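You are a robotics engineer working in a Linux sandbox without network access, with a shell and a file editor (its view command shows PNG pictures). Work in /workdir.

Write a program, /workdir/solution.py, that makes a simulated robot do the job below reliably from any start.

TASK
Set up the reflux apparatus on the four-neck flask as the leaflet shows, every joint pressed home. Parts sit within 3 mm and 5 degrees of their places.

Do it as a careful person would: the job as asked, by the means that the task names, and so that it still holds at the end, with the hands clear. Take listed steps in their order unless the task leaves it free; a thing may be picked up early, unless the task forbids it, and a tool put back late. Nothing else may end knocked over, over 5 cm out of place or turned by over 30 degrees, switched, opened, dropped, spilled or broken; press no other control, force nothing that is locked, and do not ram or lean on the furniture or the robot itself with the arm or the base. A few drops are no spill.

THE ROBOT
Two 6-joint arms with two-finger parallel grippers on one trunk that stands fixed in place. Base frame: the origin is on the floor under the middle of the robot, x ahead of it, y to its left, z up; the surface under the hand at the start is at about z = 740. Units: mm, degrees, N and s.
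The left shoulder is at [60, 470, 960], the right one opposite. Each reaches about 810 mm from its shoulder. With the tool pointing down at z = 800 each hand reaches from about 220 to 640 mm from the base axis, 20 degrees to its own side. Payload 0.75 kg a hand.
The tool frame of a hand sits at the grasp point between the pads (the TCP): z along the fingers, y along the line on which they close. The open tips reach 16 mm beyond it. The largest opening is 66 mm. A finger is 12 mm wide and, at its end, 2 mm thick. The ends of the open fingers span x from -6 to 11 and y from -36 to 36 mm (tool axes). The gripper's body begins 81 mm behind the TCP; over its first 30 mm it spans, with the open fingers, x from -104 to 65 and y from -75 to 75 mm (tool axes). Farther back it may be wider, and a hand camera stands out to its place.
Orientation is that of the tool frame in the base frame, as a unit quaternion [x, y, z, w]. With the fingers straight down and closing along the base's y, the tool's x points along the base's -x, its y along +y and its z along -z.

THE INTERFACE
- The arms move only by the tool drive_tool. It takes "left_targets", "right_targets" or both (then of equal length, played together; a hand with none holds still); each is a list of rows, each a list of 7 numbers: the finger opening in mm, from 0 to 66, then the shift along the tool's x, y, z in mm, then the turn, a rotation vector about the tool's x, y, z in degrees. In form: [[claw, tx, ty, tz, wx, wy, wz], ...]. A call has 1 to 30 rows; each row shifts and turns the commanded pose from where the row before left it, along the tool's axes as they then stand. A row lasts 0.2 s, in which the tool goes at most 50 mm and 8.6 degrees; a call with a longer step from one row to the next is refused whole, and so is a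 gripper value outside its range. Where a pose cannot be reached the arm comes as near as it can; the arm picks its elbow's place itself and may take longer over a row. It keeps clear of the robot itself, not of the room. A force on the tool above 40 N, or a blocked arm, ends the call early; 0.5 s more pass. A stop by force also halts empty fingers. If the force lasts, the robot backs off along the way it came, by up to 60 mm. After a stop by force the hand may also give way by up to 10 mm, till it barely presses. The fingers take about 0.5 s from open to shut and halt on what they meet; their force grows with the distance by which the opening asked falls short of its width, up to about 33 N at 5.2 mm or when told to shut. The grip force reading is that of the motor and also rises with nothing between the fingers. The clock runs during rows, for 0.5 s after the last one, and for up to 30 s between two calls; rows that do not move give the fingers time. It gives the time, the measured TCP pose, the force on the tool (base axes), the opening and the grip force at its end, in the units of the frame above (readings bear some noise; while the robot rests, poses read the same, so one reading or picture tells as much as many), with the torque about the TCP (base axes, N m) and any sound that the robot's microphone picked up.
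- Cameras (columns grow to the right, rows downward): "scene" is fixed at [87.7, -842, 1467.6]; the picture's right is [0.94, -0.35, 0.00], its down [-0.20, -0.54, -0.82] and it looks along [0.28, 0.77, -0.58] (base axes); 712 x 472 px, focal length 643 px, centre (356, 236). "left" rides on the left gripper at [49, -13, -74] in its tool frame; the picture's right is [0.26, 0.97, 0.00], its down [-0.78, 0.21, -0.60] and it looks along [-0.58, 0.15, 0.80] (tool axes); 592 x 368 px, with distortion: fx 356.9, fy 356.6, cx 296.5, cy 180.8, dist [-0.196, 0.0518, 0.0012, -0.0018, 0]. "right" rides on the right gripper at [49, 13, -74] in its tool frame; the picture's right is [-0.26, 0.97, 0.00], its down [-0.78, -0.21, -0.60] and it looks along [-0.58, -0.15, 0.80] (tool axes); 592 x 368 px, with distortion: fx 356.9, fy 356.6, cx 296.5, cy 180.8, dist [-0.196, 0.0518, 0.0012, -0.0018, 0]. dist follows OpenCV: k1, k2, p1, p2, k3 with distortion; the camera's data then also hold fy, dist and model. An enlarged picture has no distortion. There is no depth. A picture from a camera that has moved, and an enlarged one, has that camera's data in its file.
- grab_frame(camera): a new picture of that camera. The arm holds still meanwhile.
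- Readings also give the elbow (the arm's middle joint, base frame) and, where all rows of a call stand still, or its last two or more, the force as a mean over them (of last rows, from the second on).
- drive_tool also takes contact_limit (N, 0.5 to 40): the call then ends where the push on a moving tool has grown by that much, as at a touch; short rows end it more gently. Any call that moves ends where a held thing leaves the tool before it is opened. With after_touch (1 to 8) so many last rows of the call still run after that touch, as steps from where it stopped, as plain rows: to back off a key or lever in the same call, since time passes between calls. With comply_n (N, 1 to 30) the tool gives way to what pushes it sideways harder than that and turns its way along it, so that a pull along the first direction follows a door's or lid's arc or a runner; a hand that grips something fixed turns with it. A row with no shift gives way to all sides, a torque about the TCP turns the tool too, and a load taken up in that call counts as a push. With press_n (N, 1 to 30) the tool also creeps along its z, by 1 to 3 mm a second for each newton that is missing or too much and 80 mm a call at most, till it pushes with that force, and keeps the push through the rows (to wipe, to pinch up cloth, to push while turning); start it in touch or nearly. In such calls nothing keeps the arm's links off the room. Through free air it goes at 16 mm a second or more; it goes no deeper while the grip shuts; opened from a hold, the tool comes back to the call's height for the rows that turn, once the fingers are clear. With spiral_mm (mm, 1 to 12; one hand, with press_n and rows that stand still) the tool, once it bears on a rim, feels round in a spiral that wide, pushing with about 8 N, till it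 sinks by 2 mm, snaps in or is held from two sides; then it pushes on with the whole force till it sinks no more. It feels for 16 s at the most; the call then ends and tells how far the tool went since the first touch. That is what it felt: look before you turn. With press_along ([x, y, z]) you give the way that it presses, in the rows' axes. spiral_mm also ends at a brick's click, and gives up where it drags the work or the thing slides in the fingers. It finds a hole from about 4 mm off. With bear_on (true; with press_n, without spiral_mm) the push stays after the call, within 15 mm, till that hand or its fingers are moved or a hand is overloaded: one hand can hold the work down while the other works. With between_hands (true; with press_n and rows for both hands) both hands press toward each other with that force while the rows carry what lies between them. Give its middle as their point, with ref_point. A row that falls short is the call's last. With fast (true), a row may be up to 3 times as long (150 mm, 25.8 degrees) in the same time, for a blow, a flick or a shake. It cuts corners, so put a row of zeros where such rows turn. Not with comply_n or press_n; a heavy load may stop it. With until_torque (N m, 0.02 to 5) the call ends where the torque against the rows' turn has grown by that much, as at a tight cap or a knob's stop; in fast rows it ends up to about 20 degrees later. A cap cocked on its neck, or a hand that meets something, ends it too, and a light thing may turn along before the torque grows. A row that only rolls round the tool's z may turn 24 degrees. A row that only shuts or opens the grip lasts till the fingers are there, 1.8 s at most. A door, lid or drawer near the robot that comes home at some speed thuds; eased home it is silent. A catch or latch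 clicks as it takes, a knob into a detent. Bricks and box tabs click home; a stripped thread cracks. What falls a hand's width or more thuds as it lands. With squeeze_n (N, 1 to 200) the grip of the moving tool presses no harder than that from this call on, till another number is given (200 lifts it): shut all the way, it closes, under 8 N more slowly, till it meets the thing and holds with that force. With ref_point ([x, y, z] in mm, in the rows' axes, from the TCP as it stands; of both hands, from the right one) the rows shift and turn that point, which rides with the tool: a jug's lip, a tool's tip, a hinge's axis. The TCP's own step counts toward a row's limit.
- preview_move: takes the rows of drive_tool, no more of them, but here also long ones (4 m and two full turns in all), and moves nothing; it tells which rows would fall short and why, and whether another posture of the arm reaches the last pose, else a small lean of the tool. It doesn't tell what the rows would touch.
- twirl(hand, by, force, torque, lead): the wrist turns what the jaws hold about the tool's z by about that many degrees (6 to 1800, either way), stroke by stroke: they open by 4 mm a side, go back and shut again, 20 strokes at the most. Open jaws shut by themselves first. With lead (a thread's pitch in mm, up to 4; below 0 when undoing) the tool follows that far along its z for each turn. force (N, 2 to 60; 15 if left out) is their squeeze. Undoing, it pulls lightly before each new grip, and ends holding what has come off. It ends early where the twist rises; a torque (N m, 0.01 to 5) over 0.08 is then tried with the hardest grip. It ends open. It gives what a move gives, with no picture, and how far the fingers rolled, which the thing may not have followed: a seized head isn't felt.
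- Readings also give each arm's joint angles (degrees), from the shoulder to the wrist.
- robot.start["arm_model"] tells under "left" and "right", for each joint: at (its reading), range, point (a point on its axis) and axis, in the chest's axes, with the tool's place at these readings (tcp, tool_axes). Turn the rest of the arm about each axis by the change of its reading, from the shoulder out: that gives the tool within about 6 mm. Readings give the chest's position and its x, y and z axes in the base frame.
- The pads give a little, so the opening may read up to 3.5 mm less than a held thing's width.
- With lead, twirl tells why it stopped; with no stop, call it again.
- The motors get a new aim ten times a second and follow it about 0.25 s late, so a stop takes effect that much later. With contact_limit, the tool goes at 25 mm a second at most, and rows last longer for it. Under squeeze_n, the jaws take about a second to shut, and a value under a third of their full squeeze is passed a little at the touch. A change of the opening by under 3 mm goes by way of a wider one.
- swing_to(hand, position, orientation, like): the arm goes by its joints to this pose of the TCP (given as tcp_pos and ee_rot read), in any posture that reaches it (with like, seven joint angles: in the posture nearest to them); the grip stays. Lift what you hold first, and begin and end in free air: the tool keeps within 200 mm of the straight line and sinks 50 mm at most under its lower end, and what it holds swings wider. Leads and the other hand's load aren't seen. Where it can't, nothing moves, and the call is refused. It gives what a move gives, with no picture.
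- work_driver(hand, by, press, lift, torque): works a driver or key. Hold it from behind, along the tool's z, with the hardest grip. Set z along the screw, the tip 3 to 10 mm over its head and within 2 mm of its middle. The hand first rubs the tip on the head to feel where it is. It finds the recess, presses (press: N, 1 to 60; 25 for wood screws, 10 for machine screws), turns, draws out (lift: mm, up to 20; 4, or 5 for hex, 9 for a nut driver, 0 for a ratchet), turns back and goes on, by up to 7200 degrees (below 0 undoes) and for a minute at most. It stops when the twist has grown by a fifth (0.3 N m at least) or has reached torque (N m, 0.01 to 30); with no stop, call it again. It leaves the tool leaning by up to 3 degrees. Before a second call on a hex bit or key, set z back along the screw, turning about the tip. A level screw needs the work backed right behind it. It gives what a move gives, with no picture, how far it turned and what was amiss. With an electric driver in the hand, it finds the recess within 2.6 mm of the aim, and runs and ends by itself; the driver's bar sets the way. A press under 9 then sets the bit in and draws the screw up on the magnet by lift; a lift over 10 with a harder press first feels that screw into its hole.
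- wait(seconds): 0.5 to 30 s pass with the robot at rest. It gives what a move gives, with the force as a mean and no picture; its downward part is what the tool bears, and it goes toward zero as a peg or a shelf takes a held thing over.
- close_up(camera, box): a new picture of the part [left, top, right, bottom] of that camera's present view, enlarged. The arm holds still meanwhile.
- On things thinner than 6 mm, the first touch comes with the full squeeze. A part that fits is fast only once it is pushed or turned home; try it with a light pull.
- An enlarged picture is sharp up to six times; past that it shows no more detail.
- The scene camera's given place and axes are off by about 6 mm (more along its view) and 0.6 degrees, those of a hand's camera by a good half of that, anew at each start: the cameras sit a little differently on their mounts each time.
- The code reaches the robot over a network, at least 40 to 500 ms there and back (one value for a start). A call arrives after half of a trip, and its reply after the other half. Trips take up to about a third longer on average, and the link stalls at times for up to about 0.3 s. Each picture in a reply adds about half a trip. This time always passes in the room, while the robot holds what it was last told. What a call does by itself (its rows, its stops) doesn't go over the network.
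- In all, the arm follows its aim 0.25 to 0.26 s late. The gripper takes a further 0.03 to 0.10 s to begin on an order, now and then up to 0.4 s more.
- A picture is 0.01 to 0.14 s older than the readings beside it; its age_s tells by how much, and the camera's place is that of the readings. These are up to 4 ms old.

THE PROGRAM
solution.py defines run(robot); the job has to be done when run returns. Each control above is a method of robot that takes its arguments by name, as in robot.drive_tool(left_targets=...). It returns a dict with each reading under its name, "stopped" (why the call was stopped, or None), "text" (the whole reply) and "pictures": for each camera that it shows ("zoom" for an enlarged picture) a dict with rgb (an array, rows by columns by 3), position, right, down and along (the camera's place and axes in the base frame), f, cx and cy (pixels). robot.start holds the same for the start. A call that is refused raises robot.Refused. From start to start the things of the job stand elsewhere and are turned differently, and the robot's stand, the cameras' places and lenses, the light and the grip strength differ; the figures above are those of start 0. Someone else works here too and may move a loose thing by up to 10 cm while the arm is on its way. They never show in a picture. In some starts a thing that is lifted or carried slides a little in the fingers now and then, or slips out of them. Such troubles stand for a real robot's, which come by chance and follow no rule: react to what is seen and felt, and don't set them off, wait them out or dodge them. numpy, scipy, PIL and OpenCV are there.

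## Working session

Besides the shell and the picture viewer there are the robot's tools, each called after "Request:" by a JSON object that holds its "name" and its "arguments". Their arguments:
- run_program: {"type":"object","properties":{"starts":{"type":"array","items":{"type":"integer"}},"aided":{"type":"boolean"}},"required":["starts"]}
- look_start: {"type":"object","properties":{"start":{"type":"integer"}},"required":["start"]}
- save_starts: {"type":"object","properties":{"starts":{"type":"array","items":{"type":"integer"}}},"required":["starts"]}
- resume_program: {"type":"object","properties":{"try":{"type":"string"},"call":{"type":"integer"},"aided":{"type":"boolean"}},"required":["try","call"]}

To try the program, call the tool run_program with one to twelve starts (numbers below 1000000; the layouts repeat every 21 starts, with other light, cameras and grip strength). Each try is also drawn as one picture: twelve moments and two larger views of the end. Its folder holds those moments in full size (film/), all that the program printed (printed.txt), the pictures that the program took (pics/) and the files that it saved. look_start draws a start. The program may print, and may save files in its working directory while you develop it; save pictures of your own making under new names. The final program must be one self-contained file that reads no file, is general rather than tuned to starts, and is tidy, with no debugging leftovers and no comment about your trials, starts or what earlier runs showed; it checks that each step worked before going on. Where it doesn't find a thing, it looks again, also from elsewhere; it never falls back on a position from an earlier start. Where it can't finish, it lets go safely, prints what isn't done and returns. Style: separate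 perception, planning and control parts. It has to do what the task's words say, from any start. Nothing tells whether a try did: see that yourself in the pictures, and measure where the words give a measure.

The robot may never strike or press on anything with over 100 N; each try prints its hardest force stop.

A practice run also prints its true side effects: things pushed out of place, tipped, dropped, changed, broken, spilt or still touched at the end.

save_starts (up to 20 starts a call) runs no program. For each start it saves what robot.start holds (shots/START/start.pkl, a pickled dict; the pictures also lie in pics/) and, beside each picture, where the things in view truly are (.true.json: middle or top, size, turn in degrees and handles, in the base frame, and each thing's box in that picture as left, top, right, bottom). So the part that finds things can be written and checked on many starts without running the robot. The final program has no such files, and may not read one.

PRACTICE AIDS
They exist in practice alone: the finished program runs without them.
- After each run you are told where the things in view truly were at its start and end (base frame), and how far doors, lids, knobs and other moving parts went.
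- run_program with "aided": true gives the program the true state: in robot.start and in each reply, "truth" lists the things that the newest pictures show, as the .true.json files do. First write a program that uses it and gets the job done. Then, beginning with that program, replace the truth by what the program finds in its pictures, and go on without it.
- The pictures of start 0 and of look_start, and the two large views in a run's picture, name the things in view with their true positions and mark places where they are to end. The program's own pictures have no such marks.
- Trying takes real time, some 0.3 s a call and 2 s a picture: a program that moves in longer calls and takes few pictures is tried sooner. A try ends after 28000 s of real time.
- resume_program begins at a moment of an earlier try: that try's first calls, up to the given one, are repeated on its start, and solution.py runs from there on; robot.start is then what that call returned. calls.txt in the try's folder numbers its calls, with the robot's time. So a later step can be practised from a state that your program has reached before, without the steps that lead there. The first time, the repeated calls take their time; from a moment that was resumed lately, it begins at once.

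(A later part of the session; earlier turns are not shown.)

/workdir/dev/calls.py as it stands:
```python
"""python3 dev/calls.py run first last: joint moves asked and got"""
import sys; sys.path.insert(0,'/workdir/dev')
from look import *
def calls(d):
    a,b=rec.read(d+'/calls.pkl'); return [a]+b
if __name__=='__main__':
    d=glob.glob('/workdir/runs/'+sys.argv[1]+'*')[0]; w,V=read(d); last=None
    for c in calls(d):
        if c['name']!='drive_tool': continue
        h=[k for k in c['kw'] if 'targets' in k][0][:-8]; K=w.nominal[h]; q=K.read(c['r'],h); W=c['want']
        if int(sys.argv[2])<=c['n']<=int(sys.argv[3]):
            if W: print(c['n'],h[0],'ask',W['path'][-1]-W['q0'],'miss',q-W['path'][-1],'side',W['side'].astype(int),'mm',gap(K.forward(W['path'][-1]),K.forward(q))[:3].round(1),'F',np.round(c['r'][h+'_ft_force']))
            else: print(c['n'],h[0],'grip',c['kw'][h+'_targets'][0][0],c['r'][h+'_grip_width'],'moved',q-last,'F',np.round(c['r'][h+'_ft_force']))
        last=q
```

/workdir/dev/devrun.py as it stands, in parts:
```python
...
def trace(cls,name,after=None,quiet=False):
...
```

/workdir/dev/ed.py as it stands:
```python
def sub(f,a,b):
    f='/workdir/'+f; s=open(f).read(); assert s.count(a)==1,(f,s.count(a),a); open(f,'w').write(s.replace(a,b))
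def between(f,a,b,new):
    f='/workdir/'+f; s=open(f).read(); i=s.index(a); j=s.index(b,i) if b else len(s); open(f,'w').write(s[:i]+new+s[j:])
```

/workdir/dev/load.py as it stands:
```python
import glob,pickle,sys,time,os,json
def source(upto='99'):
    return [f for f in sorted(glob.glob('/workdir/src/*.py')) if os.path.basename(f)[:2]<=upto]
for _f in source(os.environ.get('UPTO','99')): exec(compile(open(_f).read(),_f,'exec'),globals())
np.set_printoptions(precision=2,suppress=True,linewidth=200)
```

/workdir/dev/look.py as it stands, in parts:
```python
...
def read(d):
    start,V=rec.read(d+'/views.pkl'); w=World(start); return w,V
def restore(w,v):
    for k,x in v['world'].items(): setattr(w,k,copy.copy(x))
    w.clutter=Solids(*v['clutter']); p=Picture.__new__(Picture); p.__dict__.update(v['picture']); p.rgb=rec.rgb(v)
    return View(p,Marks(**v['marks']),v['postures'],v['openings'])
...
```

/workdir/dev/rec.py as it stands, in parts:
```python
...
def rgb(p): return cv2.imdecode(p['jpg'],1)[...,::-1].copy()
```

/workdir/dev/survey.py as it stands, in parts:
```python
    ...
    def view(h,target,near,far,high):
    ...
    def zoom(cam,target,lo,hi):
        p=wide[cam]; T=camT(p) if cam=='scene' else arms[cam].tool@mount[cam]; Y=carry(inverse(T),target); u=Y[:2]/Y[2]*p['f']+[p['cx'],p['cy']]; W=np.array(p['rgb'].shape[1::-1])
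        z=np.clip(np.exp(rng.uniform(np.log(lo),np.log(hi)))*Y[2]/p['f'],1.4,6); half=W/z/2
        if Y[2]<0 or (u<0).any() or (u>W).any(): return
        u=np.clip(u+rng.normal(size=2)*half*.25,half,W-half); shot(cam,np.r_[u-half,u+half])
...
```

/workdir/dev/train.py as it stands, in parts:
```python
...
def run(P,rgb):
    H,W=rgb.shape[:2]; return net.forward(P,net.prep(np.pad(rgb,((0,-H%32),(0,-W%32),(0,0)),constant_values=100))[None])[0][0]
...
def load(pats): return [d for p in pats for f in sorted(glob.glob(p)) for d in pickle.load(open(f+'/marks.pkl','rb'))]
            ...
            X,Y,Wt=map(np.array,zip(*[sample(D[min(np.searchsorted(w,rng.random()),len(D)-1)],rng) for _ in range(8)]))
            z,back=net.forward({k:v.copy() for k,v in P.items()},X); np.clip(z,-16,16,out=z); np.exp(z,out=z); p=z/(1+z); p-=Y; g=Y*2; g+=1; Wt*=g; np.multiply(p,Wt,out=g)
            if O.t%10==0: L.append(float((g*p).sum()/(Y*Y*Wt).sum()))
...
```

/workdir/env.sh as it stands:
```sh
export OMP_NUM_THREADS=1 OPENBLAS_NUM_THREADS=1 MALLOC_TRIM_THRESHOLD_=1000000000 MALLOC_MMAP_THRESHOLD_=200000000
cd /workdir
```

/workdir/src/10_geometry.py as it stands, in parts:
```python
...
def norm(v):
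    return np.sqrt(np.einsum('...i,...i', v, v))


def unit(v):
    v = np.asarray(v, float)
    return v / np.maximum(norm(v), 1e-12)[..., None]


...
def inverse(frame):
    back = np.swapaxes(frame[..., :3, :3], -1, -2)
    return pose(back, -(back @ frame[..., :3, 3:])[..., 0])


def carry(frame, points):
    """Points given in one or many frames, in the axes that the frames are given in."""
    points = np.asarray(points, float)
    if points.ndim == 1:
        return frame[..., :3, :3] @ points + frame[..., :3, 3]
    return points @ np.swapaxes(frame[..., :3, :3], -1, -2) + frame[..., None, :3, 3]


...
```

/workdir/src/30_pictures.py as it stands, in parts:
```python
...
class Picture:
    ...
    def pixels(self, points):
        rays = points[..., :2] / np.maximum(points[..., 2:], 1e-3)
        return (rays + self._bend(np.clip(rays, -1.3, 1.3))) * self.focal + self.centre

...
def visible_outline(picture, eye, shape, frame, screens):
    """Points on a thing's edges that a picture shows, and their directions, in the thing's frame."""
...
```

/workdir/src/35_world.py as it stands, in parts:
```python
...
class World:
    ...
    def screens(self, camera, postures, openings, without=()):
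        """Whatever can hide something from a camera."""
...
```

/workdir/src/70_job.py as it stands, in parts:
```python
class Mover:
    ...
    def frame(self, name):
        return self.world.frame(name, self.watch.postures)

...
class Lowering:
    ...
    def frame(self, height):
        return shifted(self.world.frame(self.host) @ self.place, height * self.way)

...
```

View /workdir/runs/026_start2016/film.png

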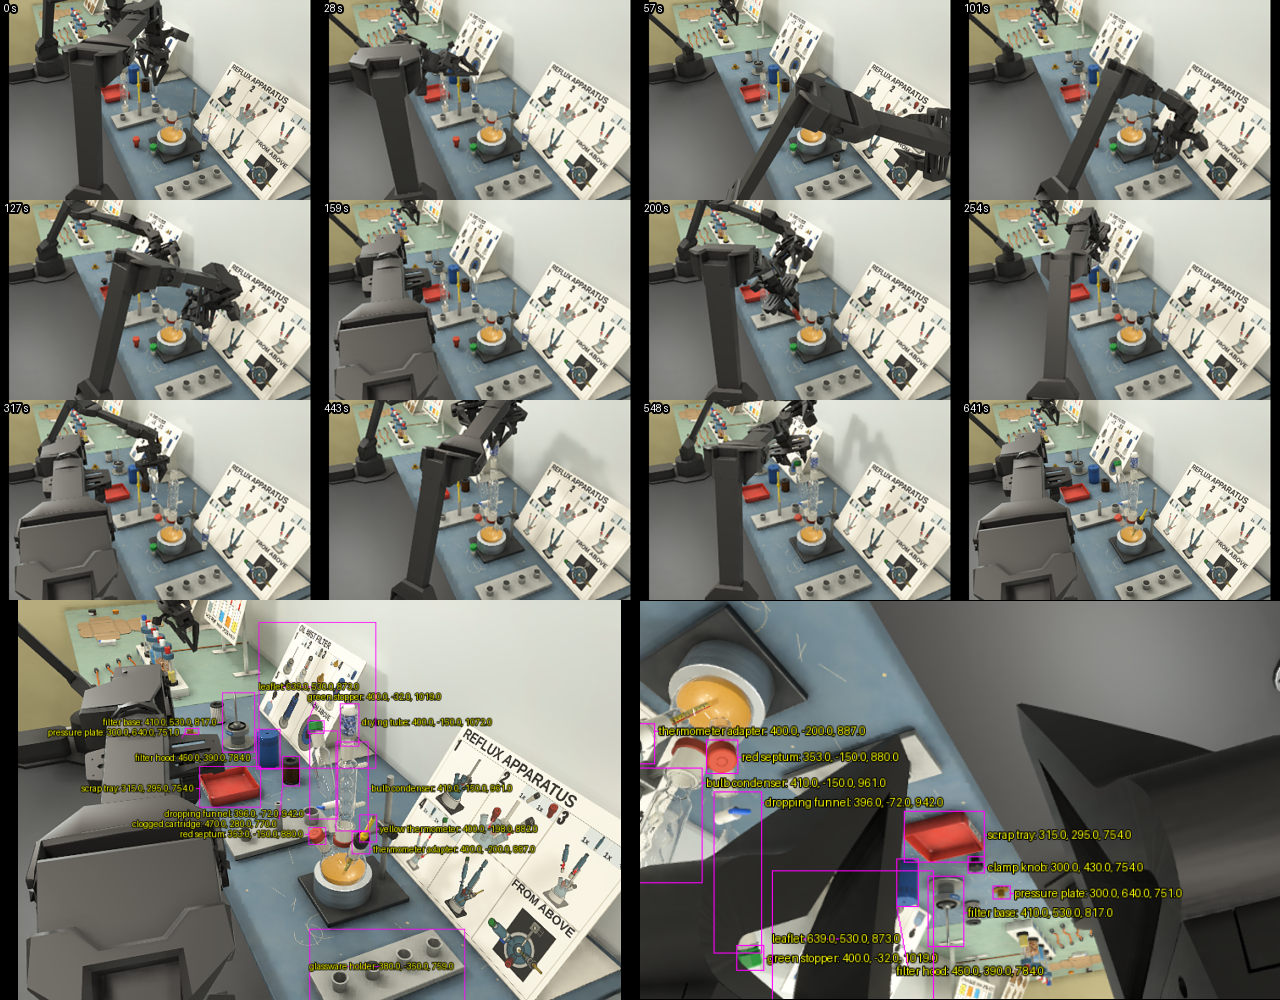

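```bash
cd /workdir; . env.sh; grep -v '^ ' tmp/b.log | cut -c1-200; python3 dev/calls.py 026_start2016 41 55;  grep -v "look_at" runs/026_start1011/log.txt | tail -n 22 | cut -c1-240; grep -v "look_at" runs/026_start1013/log.txt | tail -n 42 | cut -c1-240
```

```text
1830 68
/workdir/dev/train.py:35: RuntimeWarning: overflow encountered in exp
2001 235 0.517 recall 0.847 median 1.51 p90 3.76 false/pic 9.65
4000 482 0.513 recall 0.848 median 1.51 p90 3.79 false/pic 8.87
6001 775 0.495 recall 0.855 median 1.44 p90 3.50 false/pic 9.15
8000 1123 0.525 recall 0.750 median 1.96 p90 4.28 false/pic 15.54
numpy/_core/_methods.py:51: RuntimeWarning: overflow encountered in reduce
numpy/_core/_methods.py:51: RuntimeWarning: overflow encountered in reduce
/workdir/dev/net.py:70: RuntimeWarning: overflow encountered in multiply
/workdir/dev/net.py:70: RuntimeWarning: overflow encountered in multiply
numpy/_core/fromnumeric.py:3860: RuntimeWarning: Mean of empty slice.
numpy/_core/_methods.py:144: RuntimeWarning: invalid value encountered in scalar divide
Traceback (most recent call last):
IndexError: index -1 is out of bounds for axis 0 with size 0
41 r ask [  2.64   5.2    8.32   1.6  -11.6   -2.65] miss [-0.13 -0.1   0.12  0.01  0.27  0.13] side [-1  1 -1  1  1  1] mm [-1.  -1.2  0.5] F [1. 0. 3.]
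43 r ask [ 1.36  2.72  3.07  1.3  -5.87 -1.15] miss [ 0.06 -0.26  0.33 -0.2  -0.12  0.17] side [ 1  1  1  1 -1 -1] mm [-1.1 -0.6  0.5] F [ 0. -0.  1.]
44 r ask [ 0.12  0.64  0.07  0.36 -0.66 -0.29] miss [ 0.21 -0.09  0.1  -0.1   0.    0.27] side [ 1  1  1  1 -1 -1] mm [-1.1  1.   0.2] F [1. 1. 2.]
45 r ask [ 0.    0.23  0.08 -0.01 -0.37 -0.11] miss [ 0.1  -0.12  0.24  0.11 -0.07  0.03] side [ 1  1  1  1 -1 -1] mm [-1.3  0.6  0.1] F [-0.  0.  1.]
46 r ask [ 0.    0.03  0.   -0.2  -0.28  0.05] miss [ 0.04  0.19 -0.02  0.06  0.05 -0.12] side [ 1  1  1  1 -1 -1] mm [-0.7  0.3 -1.2] F [-1. -1.  1.]
47 r ask [ 0.    0.    0.   -0.06 -0.14  0.08] miss [ 0.02  0.05 -0.03 -0.06 -0.1  -0.07] side [ 1  1  1 -1 -1  1] mm [ 0.3  0.  -0.4] F [-0. -0.  1.]
48 r ask [0.   0.   0.   0.02 0.05 0.08] miss [ 0.    0.01  0.03 -0.01 -0.09 -0.09] side [ 1  1  1 -1 -1  1] mm [ 0.1 -0.  -0.3] F [-0. -1.  1.]
49 r ask [0.   0.   0.   0.02 0.04 0.08] miss [0.01 0.09 0.01 0.08 0.21 0.04] side [ 1  1  1 -1  1  1] mm [-1.1  0.1 -0.5] F [-2.  0.  2.]
50 r ask [ 0.    0.    0.   -0.01 -0.18 -0.04] miss [-0.04  0.13  0.09  0.09  0.08 -0.1 ] side [1 1 1 1 1 1] mm [-1.1 -0.4 -1.1] F [-2. -1.  2.]
51 r ask [ 0.    0.    0.    0.1  -0.22 -0.09] miss [ 0.09  0.04 -0.05 -0.17 -0.01  0.31] side [ 1  1  1  1 -1 -1] mm [-0.   0.2 -0.3] F [-0.  0.  1.]
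52 r ask [ 0.    0.    0.    0.02 -0.04 -0.13] miss [-0.05  0.01  0.08  0.05 -0.44 -0.03] side [ 1  1  1  1 -1 -1] mm [ 1.1 -0.1 -0.7] F [ 0. -0.  1.]
53 r ask [ 0.    0.    0.    0.08  0.24 -0.1 ] miss [ 0.03 -0.02  0.01  0.17 -0.21 -0.26] side [ 1  1  1  1 -1 -1] mm [0.5 0.8 0. ] F [ 1. -0.  2.]
54 r ask [ 0.    0.    0.   -0.15  0.2   0.21] miss [-0.03  0.03 -0.02 -0.1   0.17 -0.15] side [ 1  1  1  1  1 -1] mm [-0.4 -0.5 -0. ] F [-2. -1.  2.]
55 r grip 0.0 22.1 moved [ 0.   -0.    0.03  0.01 -0.03 -0.01] F [-0.  1.  1.]
 143  233  42     track condenser False v49 4/0/0 151:0.75; cond[0, 1, 0] gauge [2. 3. 1.]
 144  233  43     track condenser True v49,50 4/0/0 150:0.60; 5/3/1 162:0.69; cond[1, 1, -1] gauge [2. 3. 1.]
 146  237  43     track condenser True v51 4/1/0 150:0.82; cond[0, 3, -1] gauge [2. 3. 1.]
 150  242  43    close [ -0.6  -2.3 140.6] [ -1.3  -2.7 140.4] [ -0.8  -2.7 139.8]
 150  242  43    width 32.6 of 34.0
 153  244  44    track condenser True v52,53 4/0/0 122:0.84; 3/2/0 87:0.40; cond[0, 1, -2] gauge [2. 3. 1.]
 153  244  44  put condenser <l h133 a22 o60 m8.5 stan [453, 104, 866] q[-47, 23, 70, 12, 69, -34]>
 156  250  46     track condenser False v54,55 4/1/0 122:0.77; 3/0/0 106:0.33; cond[0, 1, -1] gauge [2. 3. 1.]
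 159  256  47     track condenser False v54,55,56 4/1/0 122:0.77; 3/0/0 106:0.33; 7/0/0 219:0.46; cond[0, 1, -2] gauge [2. 3. 1.]
 161  261  49     track condenser False v54,55,56,57 4/1/0 122:0.77; 3/0/0 106:0.33; 7/0/0 219:0.46; 7/0/0 240:0.46; cond[1, 1, -2] gauge [2. 3. 1.]
 164  271  49    !! the condenser has shifted in the fingers
 164  271  49  put condenser <l h133 a22 o60 m8.6 stan [453, 104, 866] q[-47, 23, 70, 12, 69, -34]>
 169  280  51     track condenser False v59,60 4/1/0 122:0.73; 3/0/0 113:0.30; cond[0, 1, -2] gauge [2. 3. 1.]
 171  286  52     track condenser False v59,60,61 4/1/0 122:0.73; 3/0/0 113:0.30; 7/0/0 231:0.47; cond[1, 1, -3] gauge [2. 3. 1.]
 173  292  54     track condenser False v59,60,61,62 4/1/0 122:0.73; 3/0/0 113:0.30; 7/0/0 231:0.47; 7/0/0 238:0.32; cond[0, 2, -2] gauge [2. 3. 1.]
 175  296  55    !! the condenser has shifted in the fingers
 175  296  55  put condenser <l h133 a22 o60 m8.6 stan [453, 104, 866] q[-47, 23, 70, 12, 69, -34]>
 180  306  56     track condenser False v64,65 4/1/0 122:0.78; 3/0/0 109:0.30; cond[0, 1, -1] gauge [2. 3. 1.]
 183  315  58     track condenser False v64,65,66 4/1/0 122:0.78; 3/0/0 109:0.30; 7/0/2 222:0.55; cond[0, 1, -2] gauge [2. 3. 1.]
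 185  319  60     track condenser False v64,65,66,67 4/1/0 122:0.78; 3/0/0 109:0.30; 7/0/2 222:0.55; 7/0/0 243:0.53; cond[0, 1, -2] gauge [2. 3. 1.]
 187  323  60    !! the condenser has shifted in the fingers
 190  336  60 end pics 69
  72  154  46     track adapter True v36,37 3/1/0 87:0.85; 0/0/0 0:0.50; adap[0, 0, -1] gauge [2. 1. 1.]
  76  163  46    aim sd 0.69 change [-0.1 -0.1  0.1  0.1 -0.1  0. ]
  89  177  47    # drive_tool None ['heard: snap']
  89  177  47   descend 38:-1.8/1.6 33:0.3/1.8 30:0.9/1.4 28:0.5/1.2 25:-0.5/0.9 23:-0.1/0.5 21:-0.2/0.4 17:-0.5/0.9 13:-0.0/1.2 8:-1.0/1.4 4:-1.0/1.1 2:-0.3/1.1 0:0.3/0.3 F [-1. -3.  3.]
  96  186  49  pick septum <r h40 a20 o51 m18.1 stan [350, -59, 741] q[52, 34, 99, 16, 31, -47]>
 100  198  49     track septum True v43 3/3/0 74:0.87; sept[0, 0, 0] gauge [2. 2. 1.]
 102  201  50     track septum True v44 3/3/0 78:0.89; sept[0, 0, -1] gauge [1. 2. 1.]
 106  207  50    close [ 1.2 -2.1 46.1] [ 1.6 -2.  46. ] [ 0.2 -1.4 46.4]
 106  207  50    width 24.1 of 25.2
 109  209  50    track septum True v45,46 3/1/0 59:0.83; 0/0/0 4:0.54; sept[0, 0, 0] gauge [1. 2. 1.]
 109  209  51  put septum <r h39 a19 o51 m8.4 stan [415, 2, 862] q[59, 31, 80, -17, 42, -46]>
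 113  219  51     track septum True v47,48 3/0/2 59:0.84; 1/1/0 26:0.86; sept[0, 0, 0] gauge [1. 1. 2.]
 115  224  52    aim sd 0.57 change [-0.7 -0.2  1.1  1.2  0.3  0.8]
 123  233  52   descend 38:0.6/0.4 33:-0.9/0.9 30:0.2/1.2 28:-2.1/2.5 25:1.1/0.3 23:2.0/1.5 21:2.6/1.7 17:4.3/1.8 F [-6. -6.  2.]
 124  235  52   !! the septum caught on its way in
 124  235  52  put septum <r h40 a21 o51 m8.6 stan [415, 2, 862] q[58, 31, 81, -15, 41, -47]>
 128  241  53     track septum True v50,51 3/0/1 58:0.86; 1/1/0 21:0.81; sept[0, 0, 0] gauge [1. 1. 1.]
 130  246  53    aim sd 0.57 change [-0.2  0.   0.1 -0.1 -0.1  0.1]
 146  264  54    # drive_tool None ['heard: snap']
 146  264  54   descend 38:0.6/1.2 33:0.3/0.8 30:0.8/0.2 28:-0.1/0.1 25:-0.5/0.1 23:-0.3/1.0 20:-0.0/0.9 17:0.2/0.6 13:0.5/0.3 8:1.3/0.6 4:2.2/0.7 2:2.1/0.7 0:2.6/1.1 -2:3.2/0.8 -3:4.4/0.9 -4:4.8/0.1 F [ -9. -12.   6.]
 153  272  58  pick condenser <l h110 a-55 o60 m18.4 stan [402, 304, 741] q[-17, 9, 149, -145, 34, -12]>
 156  282  58     track condenser True v56 4/4/1 140:0.87; cond[-1, 2, 1] gauge [2. 2. 1.]
 158  285  59     track condenser True v57 5/4/1 171:0.79; cond[-1, 1, 0] gauge [2. 2. 1.]
 164  294  59    close [ -5.7   0.  114. ] [ -5.2   0.1 114.1] [ -4.4  -0.1 114.6]
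 164  294  59    width 33.0 of 34.0
 167  296  59    track condenser True v58,59 5/2/3 152:0.57; 7/3/2 238:0.50; cond[-2, 0, 8] gauge [2. 2. 1.]
 167  296  59  put condenser <l h117 a-54 o60 m8.3 stan [452, 2, 867] q[-39, 30, 77, -55, 47, -98]>
 171  305  61     track condenser False v60,61 5/0/1 152:0.33; 7/1/3 257:0.52; cond[-2, 0, 8] gauge [2. 2. 1.]
 174  313  62     track condenser False v60,61,62 5/0/1 152:0.33; 7/1/3 257:0.52; 7/0/1 202:0.28; cond[-2, 1, 9] gauge [2. 2. 1.]
 176  318  65     track condenser False v60,61,62,63 5/0/1 152:0.33; 7/1/3 257:0.52; 7/0/1 202:0.28; 7/0/1 202:0.25; cond[-2, 0, 8] gauge [2. 1. 1.]
 178  325  66    !! the condenser has shifted in the fingers
 178  325  66  put condenser <l h127 a-57 o60 m8.6 stan [452, 2, 867] q[-41, 25, 85, -59, 34, -103]>
 183  334  67     track condenser True v65,66 5/0/0 149:0.66; 7/5/0 257:0.65; cond[1, 3, -1] gauge [2. 2. 1.]
 185  340  67    aim sd 0.55 change [-0.1 -0.8  0.9 -0.9  0.   0.3]
 192  348  67   descend 44:0.3/0.8 39:-0.0/1.6 36:2.8/0.5 33:2.0/0.5 31:0.4/1.3 29:1.3/1.4 26:3.7/0.3 F [0. 0. 3.]
 193  349  67   !! the condenser caught on its way in
 193  349  67  put condenser <l h128 a-58 o60 m8.6 stan [452, 2, 867] q[-41, 25, 86, -61, 34, -102]>
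 197  355  68     track condenser True v68,69 5/0/1 151:0.63; 7/6/0 255:0.67; cond[1, 5, -2] gauge [2. 2. 1.]
 199  361  69    aim sd 0.54 change [-0.1 -0.6  0.1 -0.6 -0.   0.2]
 206  370  69   descend 44:-0.6/2.2 39:0.9/1.4 36:-0.9/1.0 34:1.5/1.0 31:0.9/0.8 29:1.1/0.6 27:3.5/0.8 F [ 2. -1.  4.]
 207  371  69   !! the condenser caught on its way in
 210  384  69 end pics 71
```

```bash
cd /workdir; . env.sh
python3 - <<'E'
import sys; sys.path.insert(0,'dev')
from ed import *
sub('dev/train.py',"np.clip(z,-16,16,out=z); np.exp(z,out=z); p=z/(1+z); p-=Y; g=Y*2; g+=1; Wt*=g; np.multiply(p,Wt,out=g)","low=np.minimum(z+14,0); np.clip(z,-30,16,out=z); np.exp(z,out=z); p=z/(1+z); p-=Y; g=Y*2; g+=1; Wt*=g; np.multiply(p,Wt,out=g); low*=np.float32(1e-6); g+=low")
from train import *
V=load(['runs/020_start1020'])[::20]
for n in('a16','a','b'):
    P=pickle.load(open(f'nets/{n}.pkl','rb')); z=np.concatenate([run(P,cv2.imdecode(d['jpg'],1)[...,::-1]).ravel() for d in V]); print(n,np.percentile(z,[.1,10,50,90,99.9]).round(1),{k:round(float(np.linalg.norm(v,2)),1) for k,v in P.items() if v.ndim==2})
E
( nice python3 dev/train.py '{"train":["runs/01[89]_start10*","runs/020_start101*","runs/020_start102[123567]"],"val":["runs/020_start102[04]"],"steps":10000,"every":1000,"lr":0.006,"wd":0.05,"decay":0.9,"init":"nets/a.pkl","out":"nets/b.pkl"}' > tmp/b.log 2>&1 & )
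python3 dev/look.py 026_start1011 51 52 55 56 57 61
```

```text
a16 [-4849.9   -17.3   -12.8    -9.1    -2.2] {'stem': 3.3, 'enc00': 2.5, 'down1': 2.3, 'enc10': 2.8, 'enc11': 3.0, 'down2': 2.6, 'enc20': 2.5, 'enc21': 2.9, 'down3': 3.3, 'enc30': 3.7, 'enc31': 2.9, 'up2': 5.0, 'dec2': 3.0, 'up1': 4.0, 'dec1': 2.9, 'up0': 4.3, 'dec0': 2.1, 'hid': 3.4, 'out': 310.2}
a [-4849.9   -17.3   -12.8    -9.1    -2.2] {'stem': 3.3, 'enc00': 2.5, 'down1': 2.3, 'enc10': 2.8, 'enc11': 3.0, 'down2': 2.6, 'enc20': 2.5, 'enc21': 2.9, 'down3': 3.3, 'enc30': 3.7, 'enc31': 2.9, 'up2': 5.0, 'dec2': 3.0, 'up1': 4.0, 'dec1': 2.9, 'up0': 4.3, 'dec0': 2.1, 'hid': 3.4, 'out': 310.2}
b [-83438350.2    -69498.6     -3535.8        -8.8        -2.1] {'stem': 3.2, 'enc00': 2.5, 'down1': 2.3, 'enc10': 2.8, 'enc11': 2.8, 'down2': 2.3, 'enc20': 2.3, 'enc21': 2.6, 'down3': 2.6, 'enc30': 3.2, 'enc31': 2.8, 'up2': 4.5, 'dec2': 2.7, 'up1': 3.9, 'dec1': 2.9, 'up0': 4.2, 'dec0': 2.2, 'hid': 3.3, 'out': 395.0}
```

View /workdir/tmp/v.png

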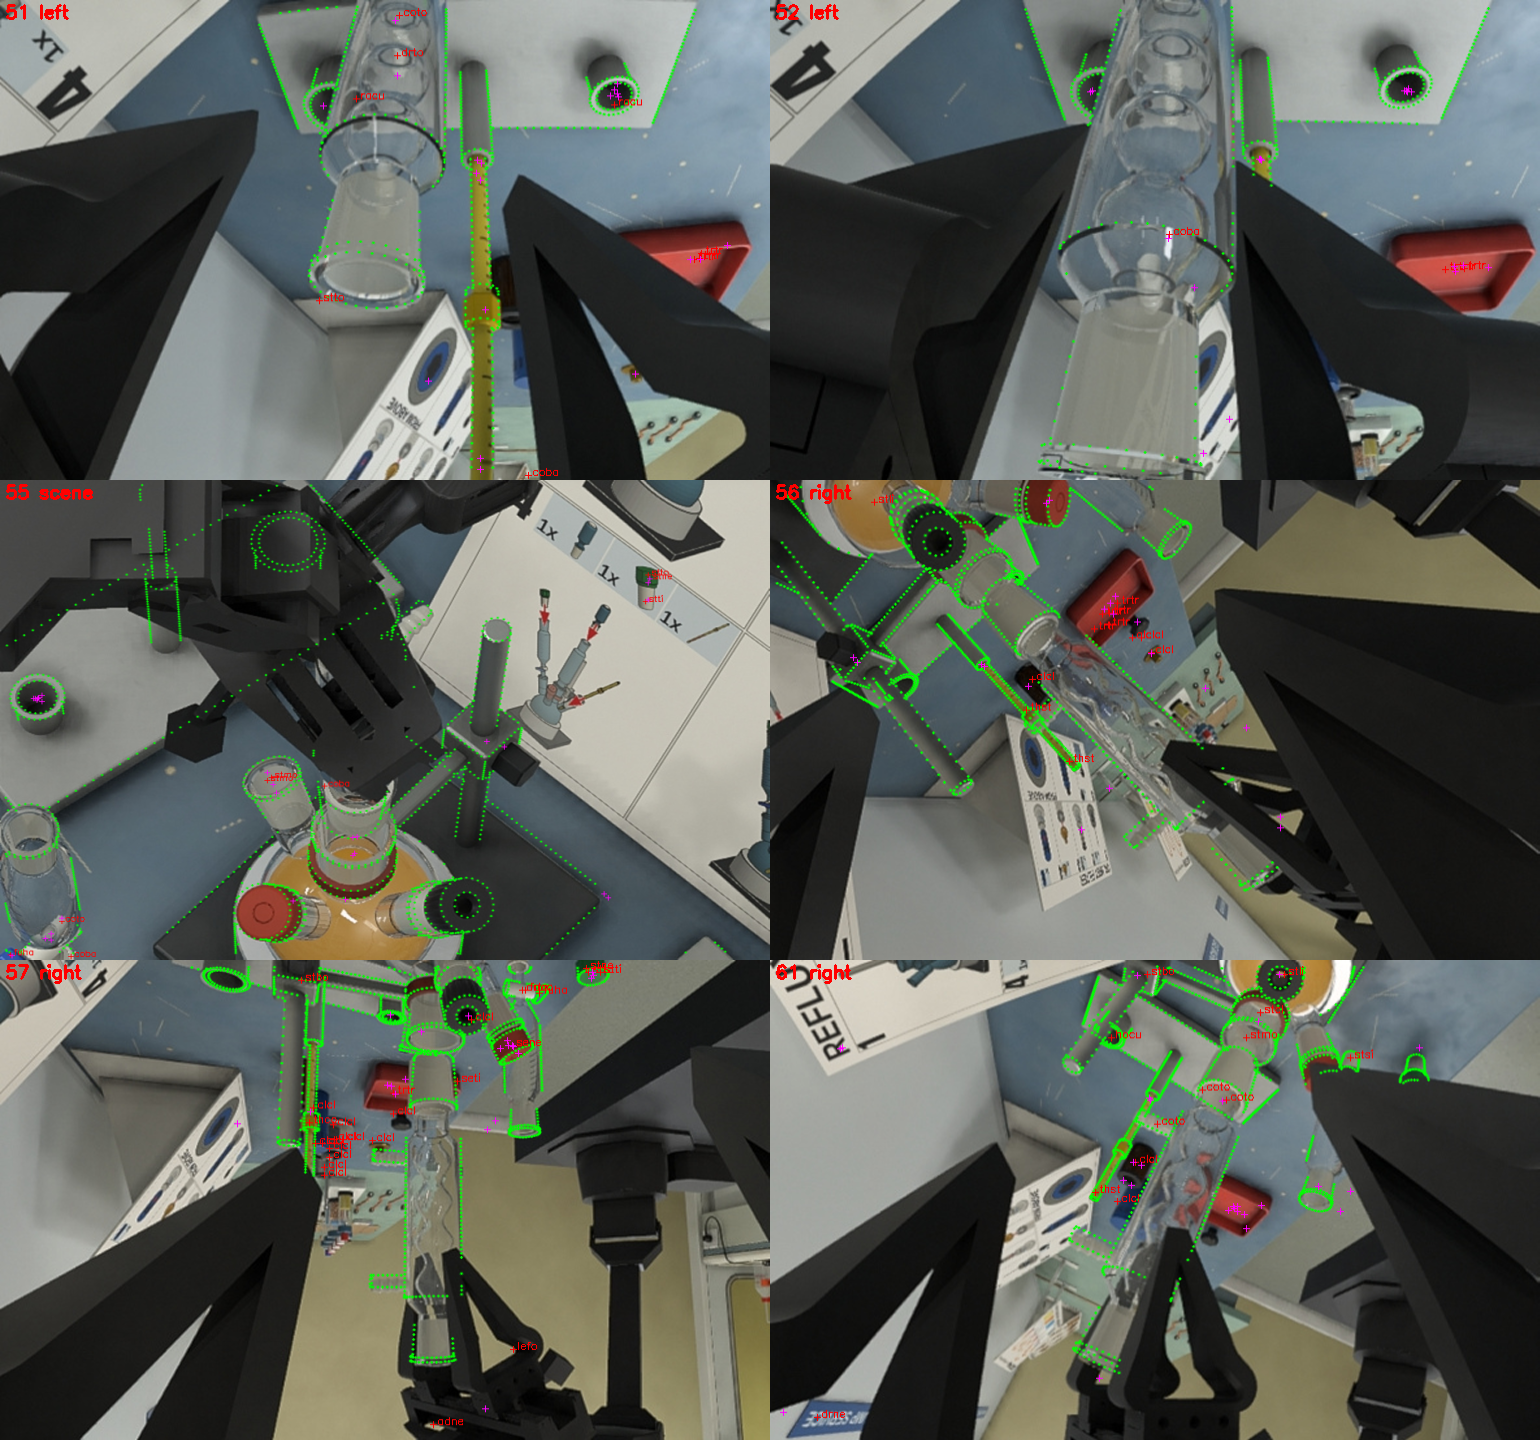

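```bash
cd /workdir; . env.sh; cat > dev/zoom.py <<'E'
"""python3 dev/zoom.py run name i j ...: crops about a thing, raw and with its outline (green: edge found, red: none)"""
import sys; sys.path.insert(0,'/workdir/dev')
from look import *
def crop(w,view,name,H=700,Wd=250):
    p=view.picture; eye=w.eye(p.camera,view.postures); F=w.frame(name,view.postures); rel=inverse(eye)@F; S=SHAPES[name]
    a,b=p.pixels(carry(rel,[(0,0,0),(0,0,S.length)])); sc=p.focal[0]/max(carry(rel,S.length/2*UP)[2],60); L=max(norm(b-a)+40*sc,60*sc); k=min(H/L,Wd/(50*sc)); d=unit(a-b); R=np.array([[d[1],-d[0]],d])*k; t=np.array([Wd/2,H/2])-R@((a+b)/2)
    raw=cv2.warpAffine(p.rgb[...,::-1].copy(),np.c_[R,t+R@[.5,.5]-.5],(Wd,H),flags=cv2.INTER_CUBIC); im=raw.copy()
    P,D=visible_outline(p,eye,S,F,w.screens(p.camera,view.postures,view.openings))
    if len(P):
        c=trace(p,rel,P,D,.6)[1]
        for u,x in zip(p.pixels(carry(rel,P))@R.T+t,c): cv2.circle(im,(int(u[0]*8-4),int(u[1]*8-4)),8,(0,255*x,255*(1-x)),-1,cv2.LINE_AA,3)
    return np.vstack([raw,im]) if H<400 else np.hstack([raw,im])
if __name__=='__main__':
    w,V=read(glob.glob('/workdir/runs/'+sys.argv[1]+'*')[0]); V={v['i']:v for v in V}; n=[k for k in SHAPES if k.startswith(sys.argv[2])][0]
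    cv2.imwrite('/workdir/tmp/v.png',np.hstack([crop(w,restore(w,V[int(i)]),n,700 if SHAPES[n].length>100 else 350) for i in sys.argv[3:]]))
E
python3 dev/zoom.py 026_start1011 cond 56 57 61
```

```text
(no output)
```

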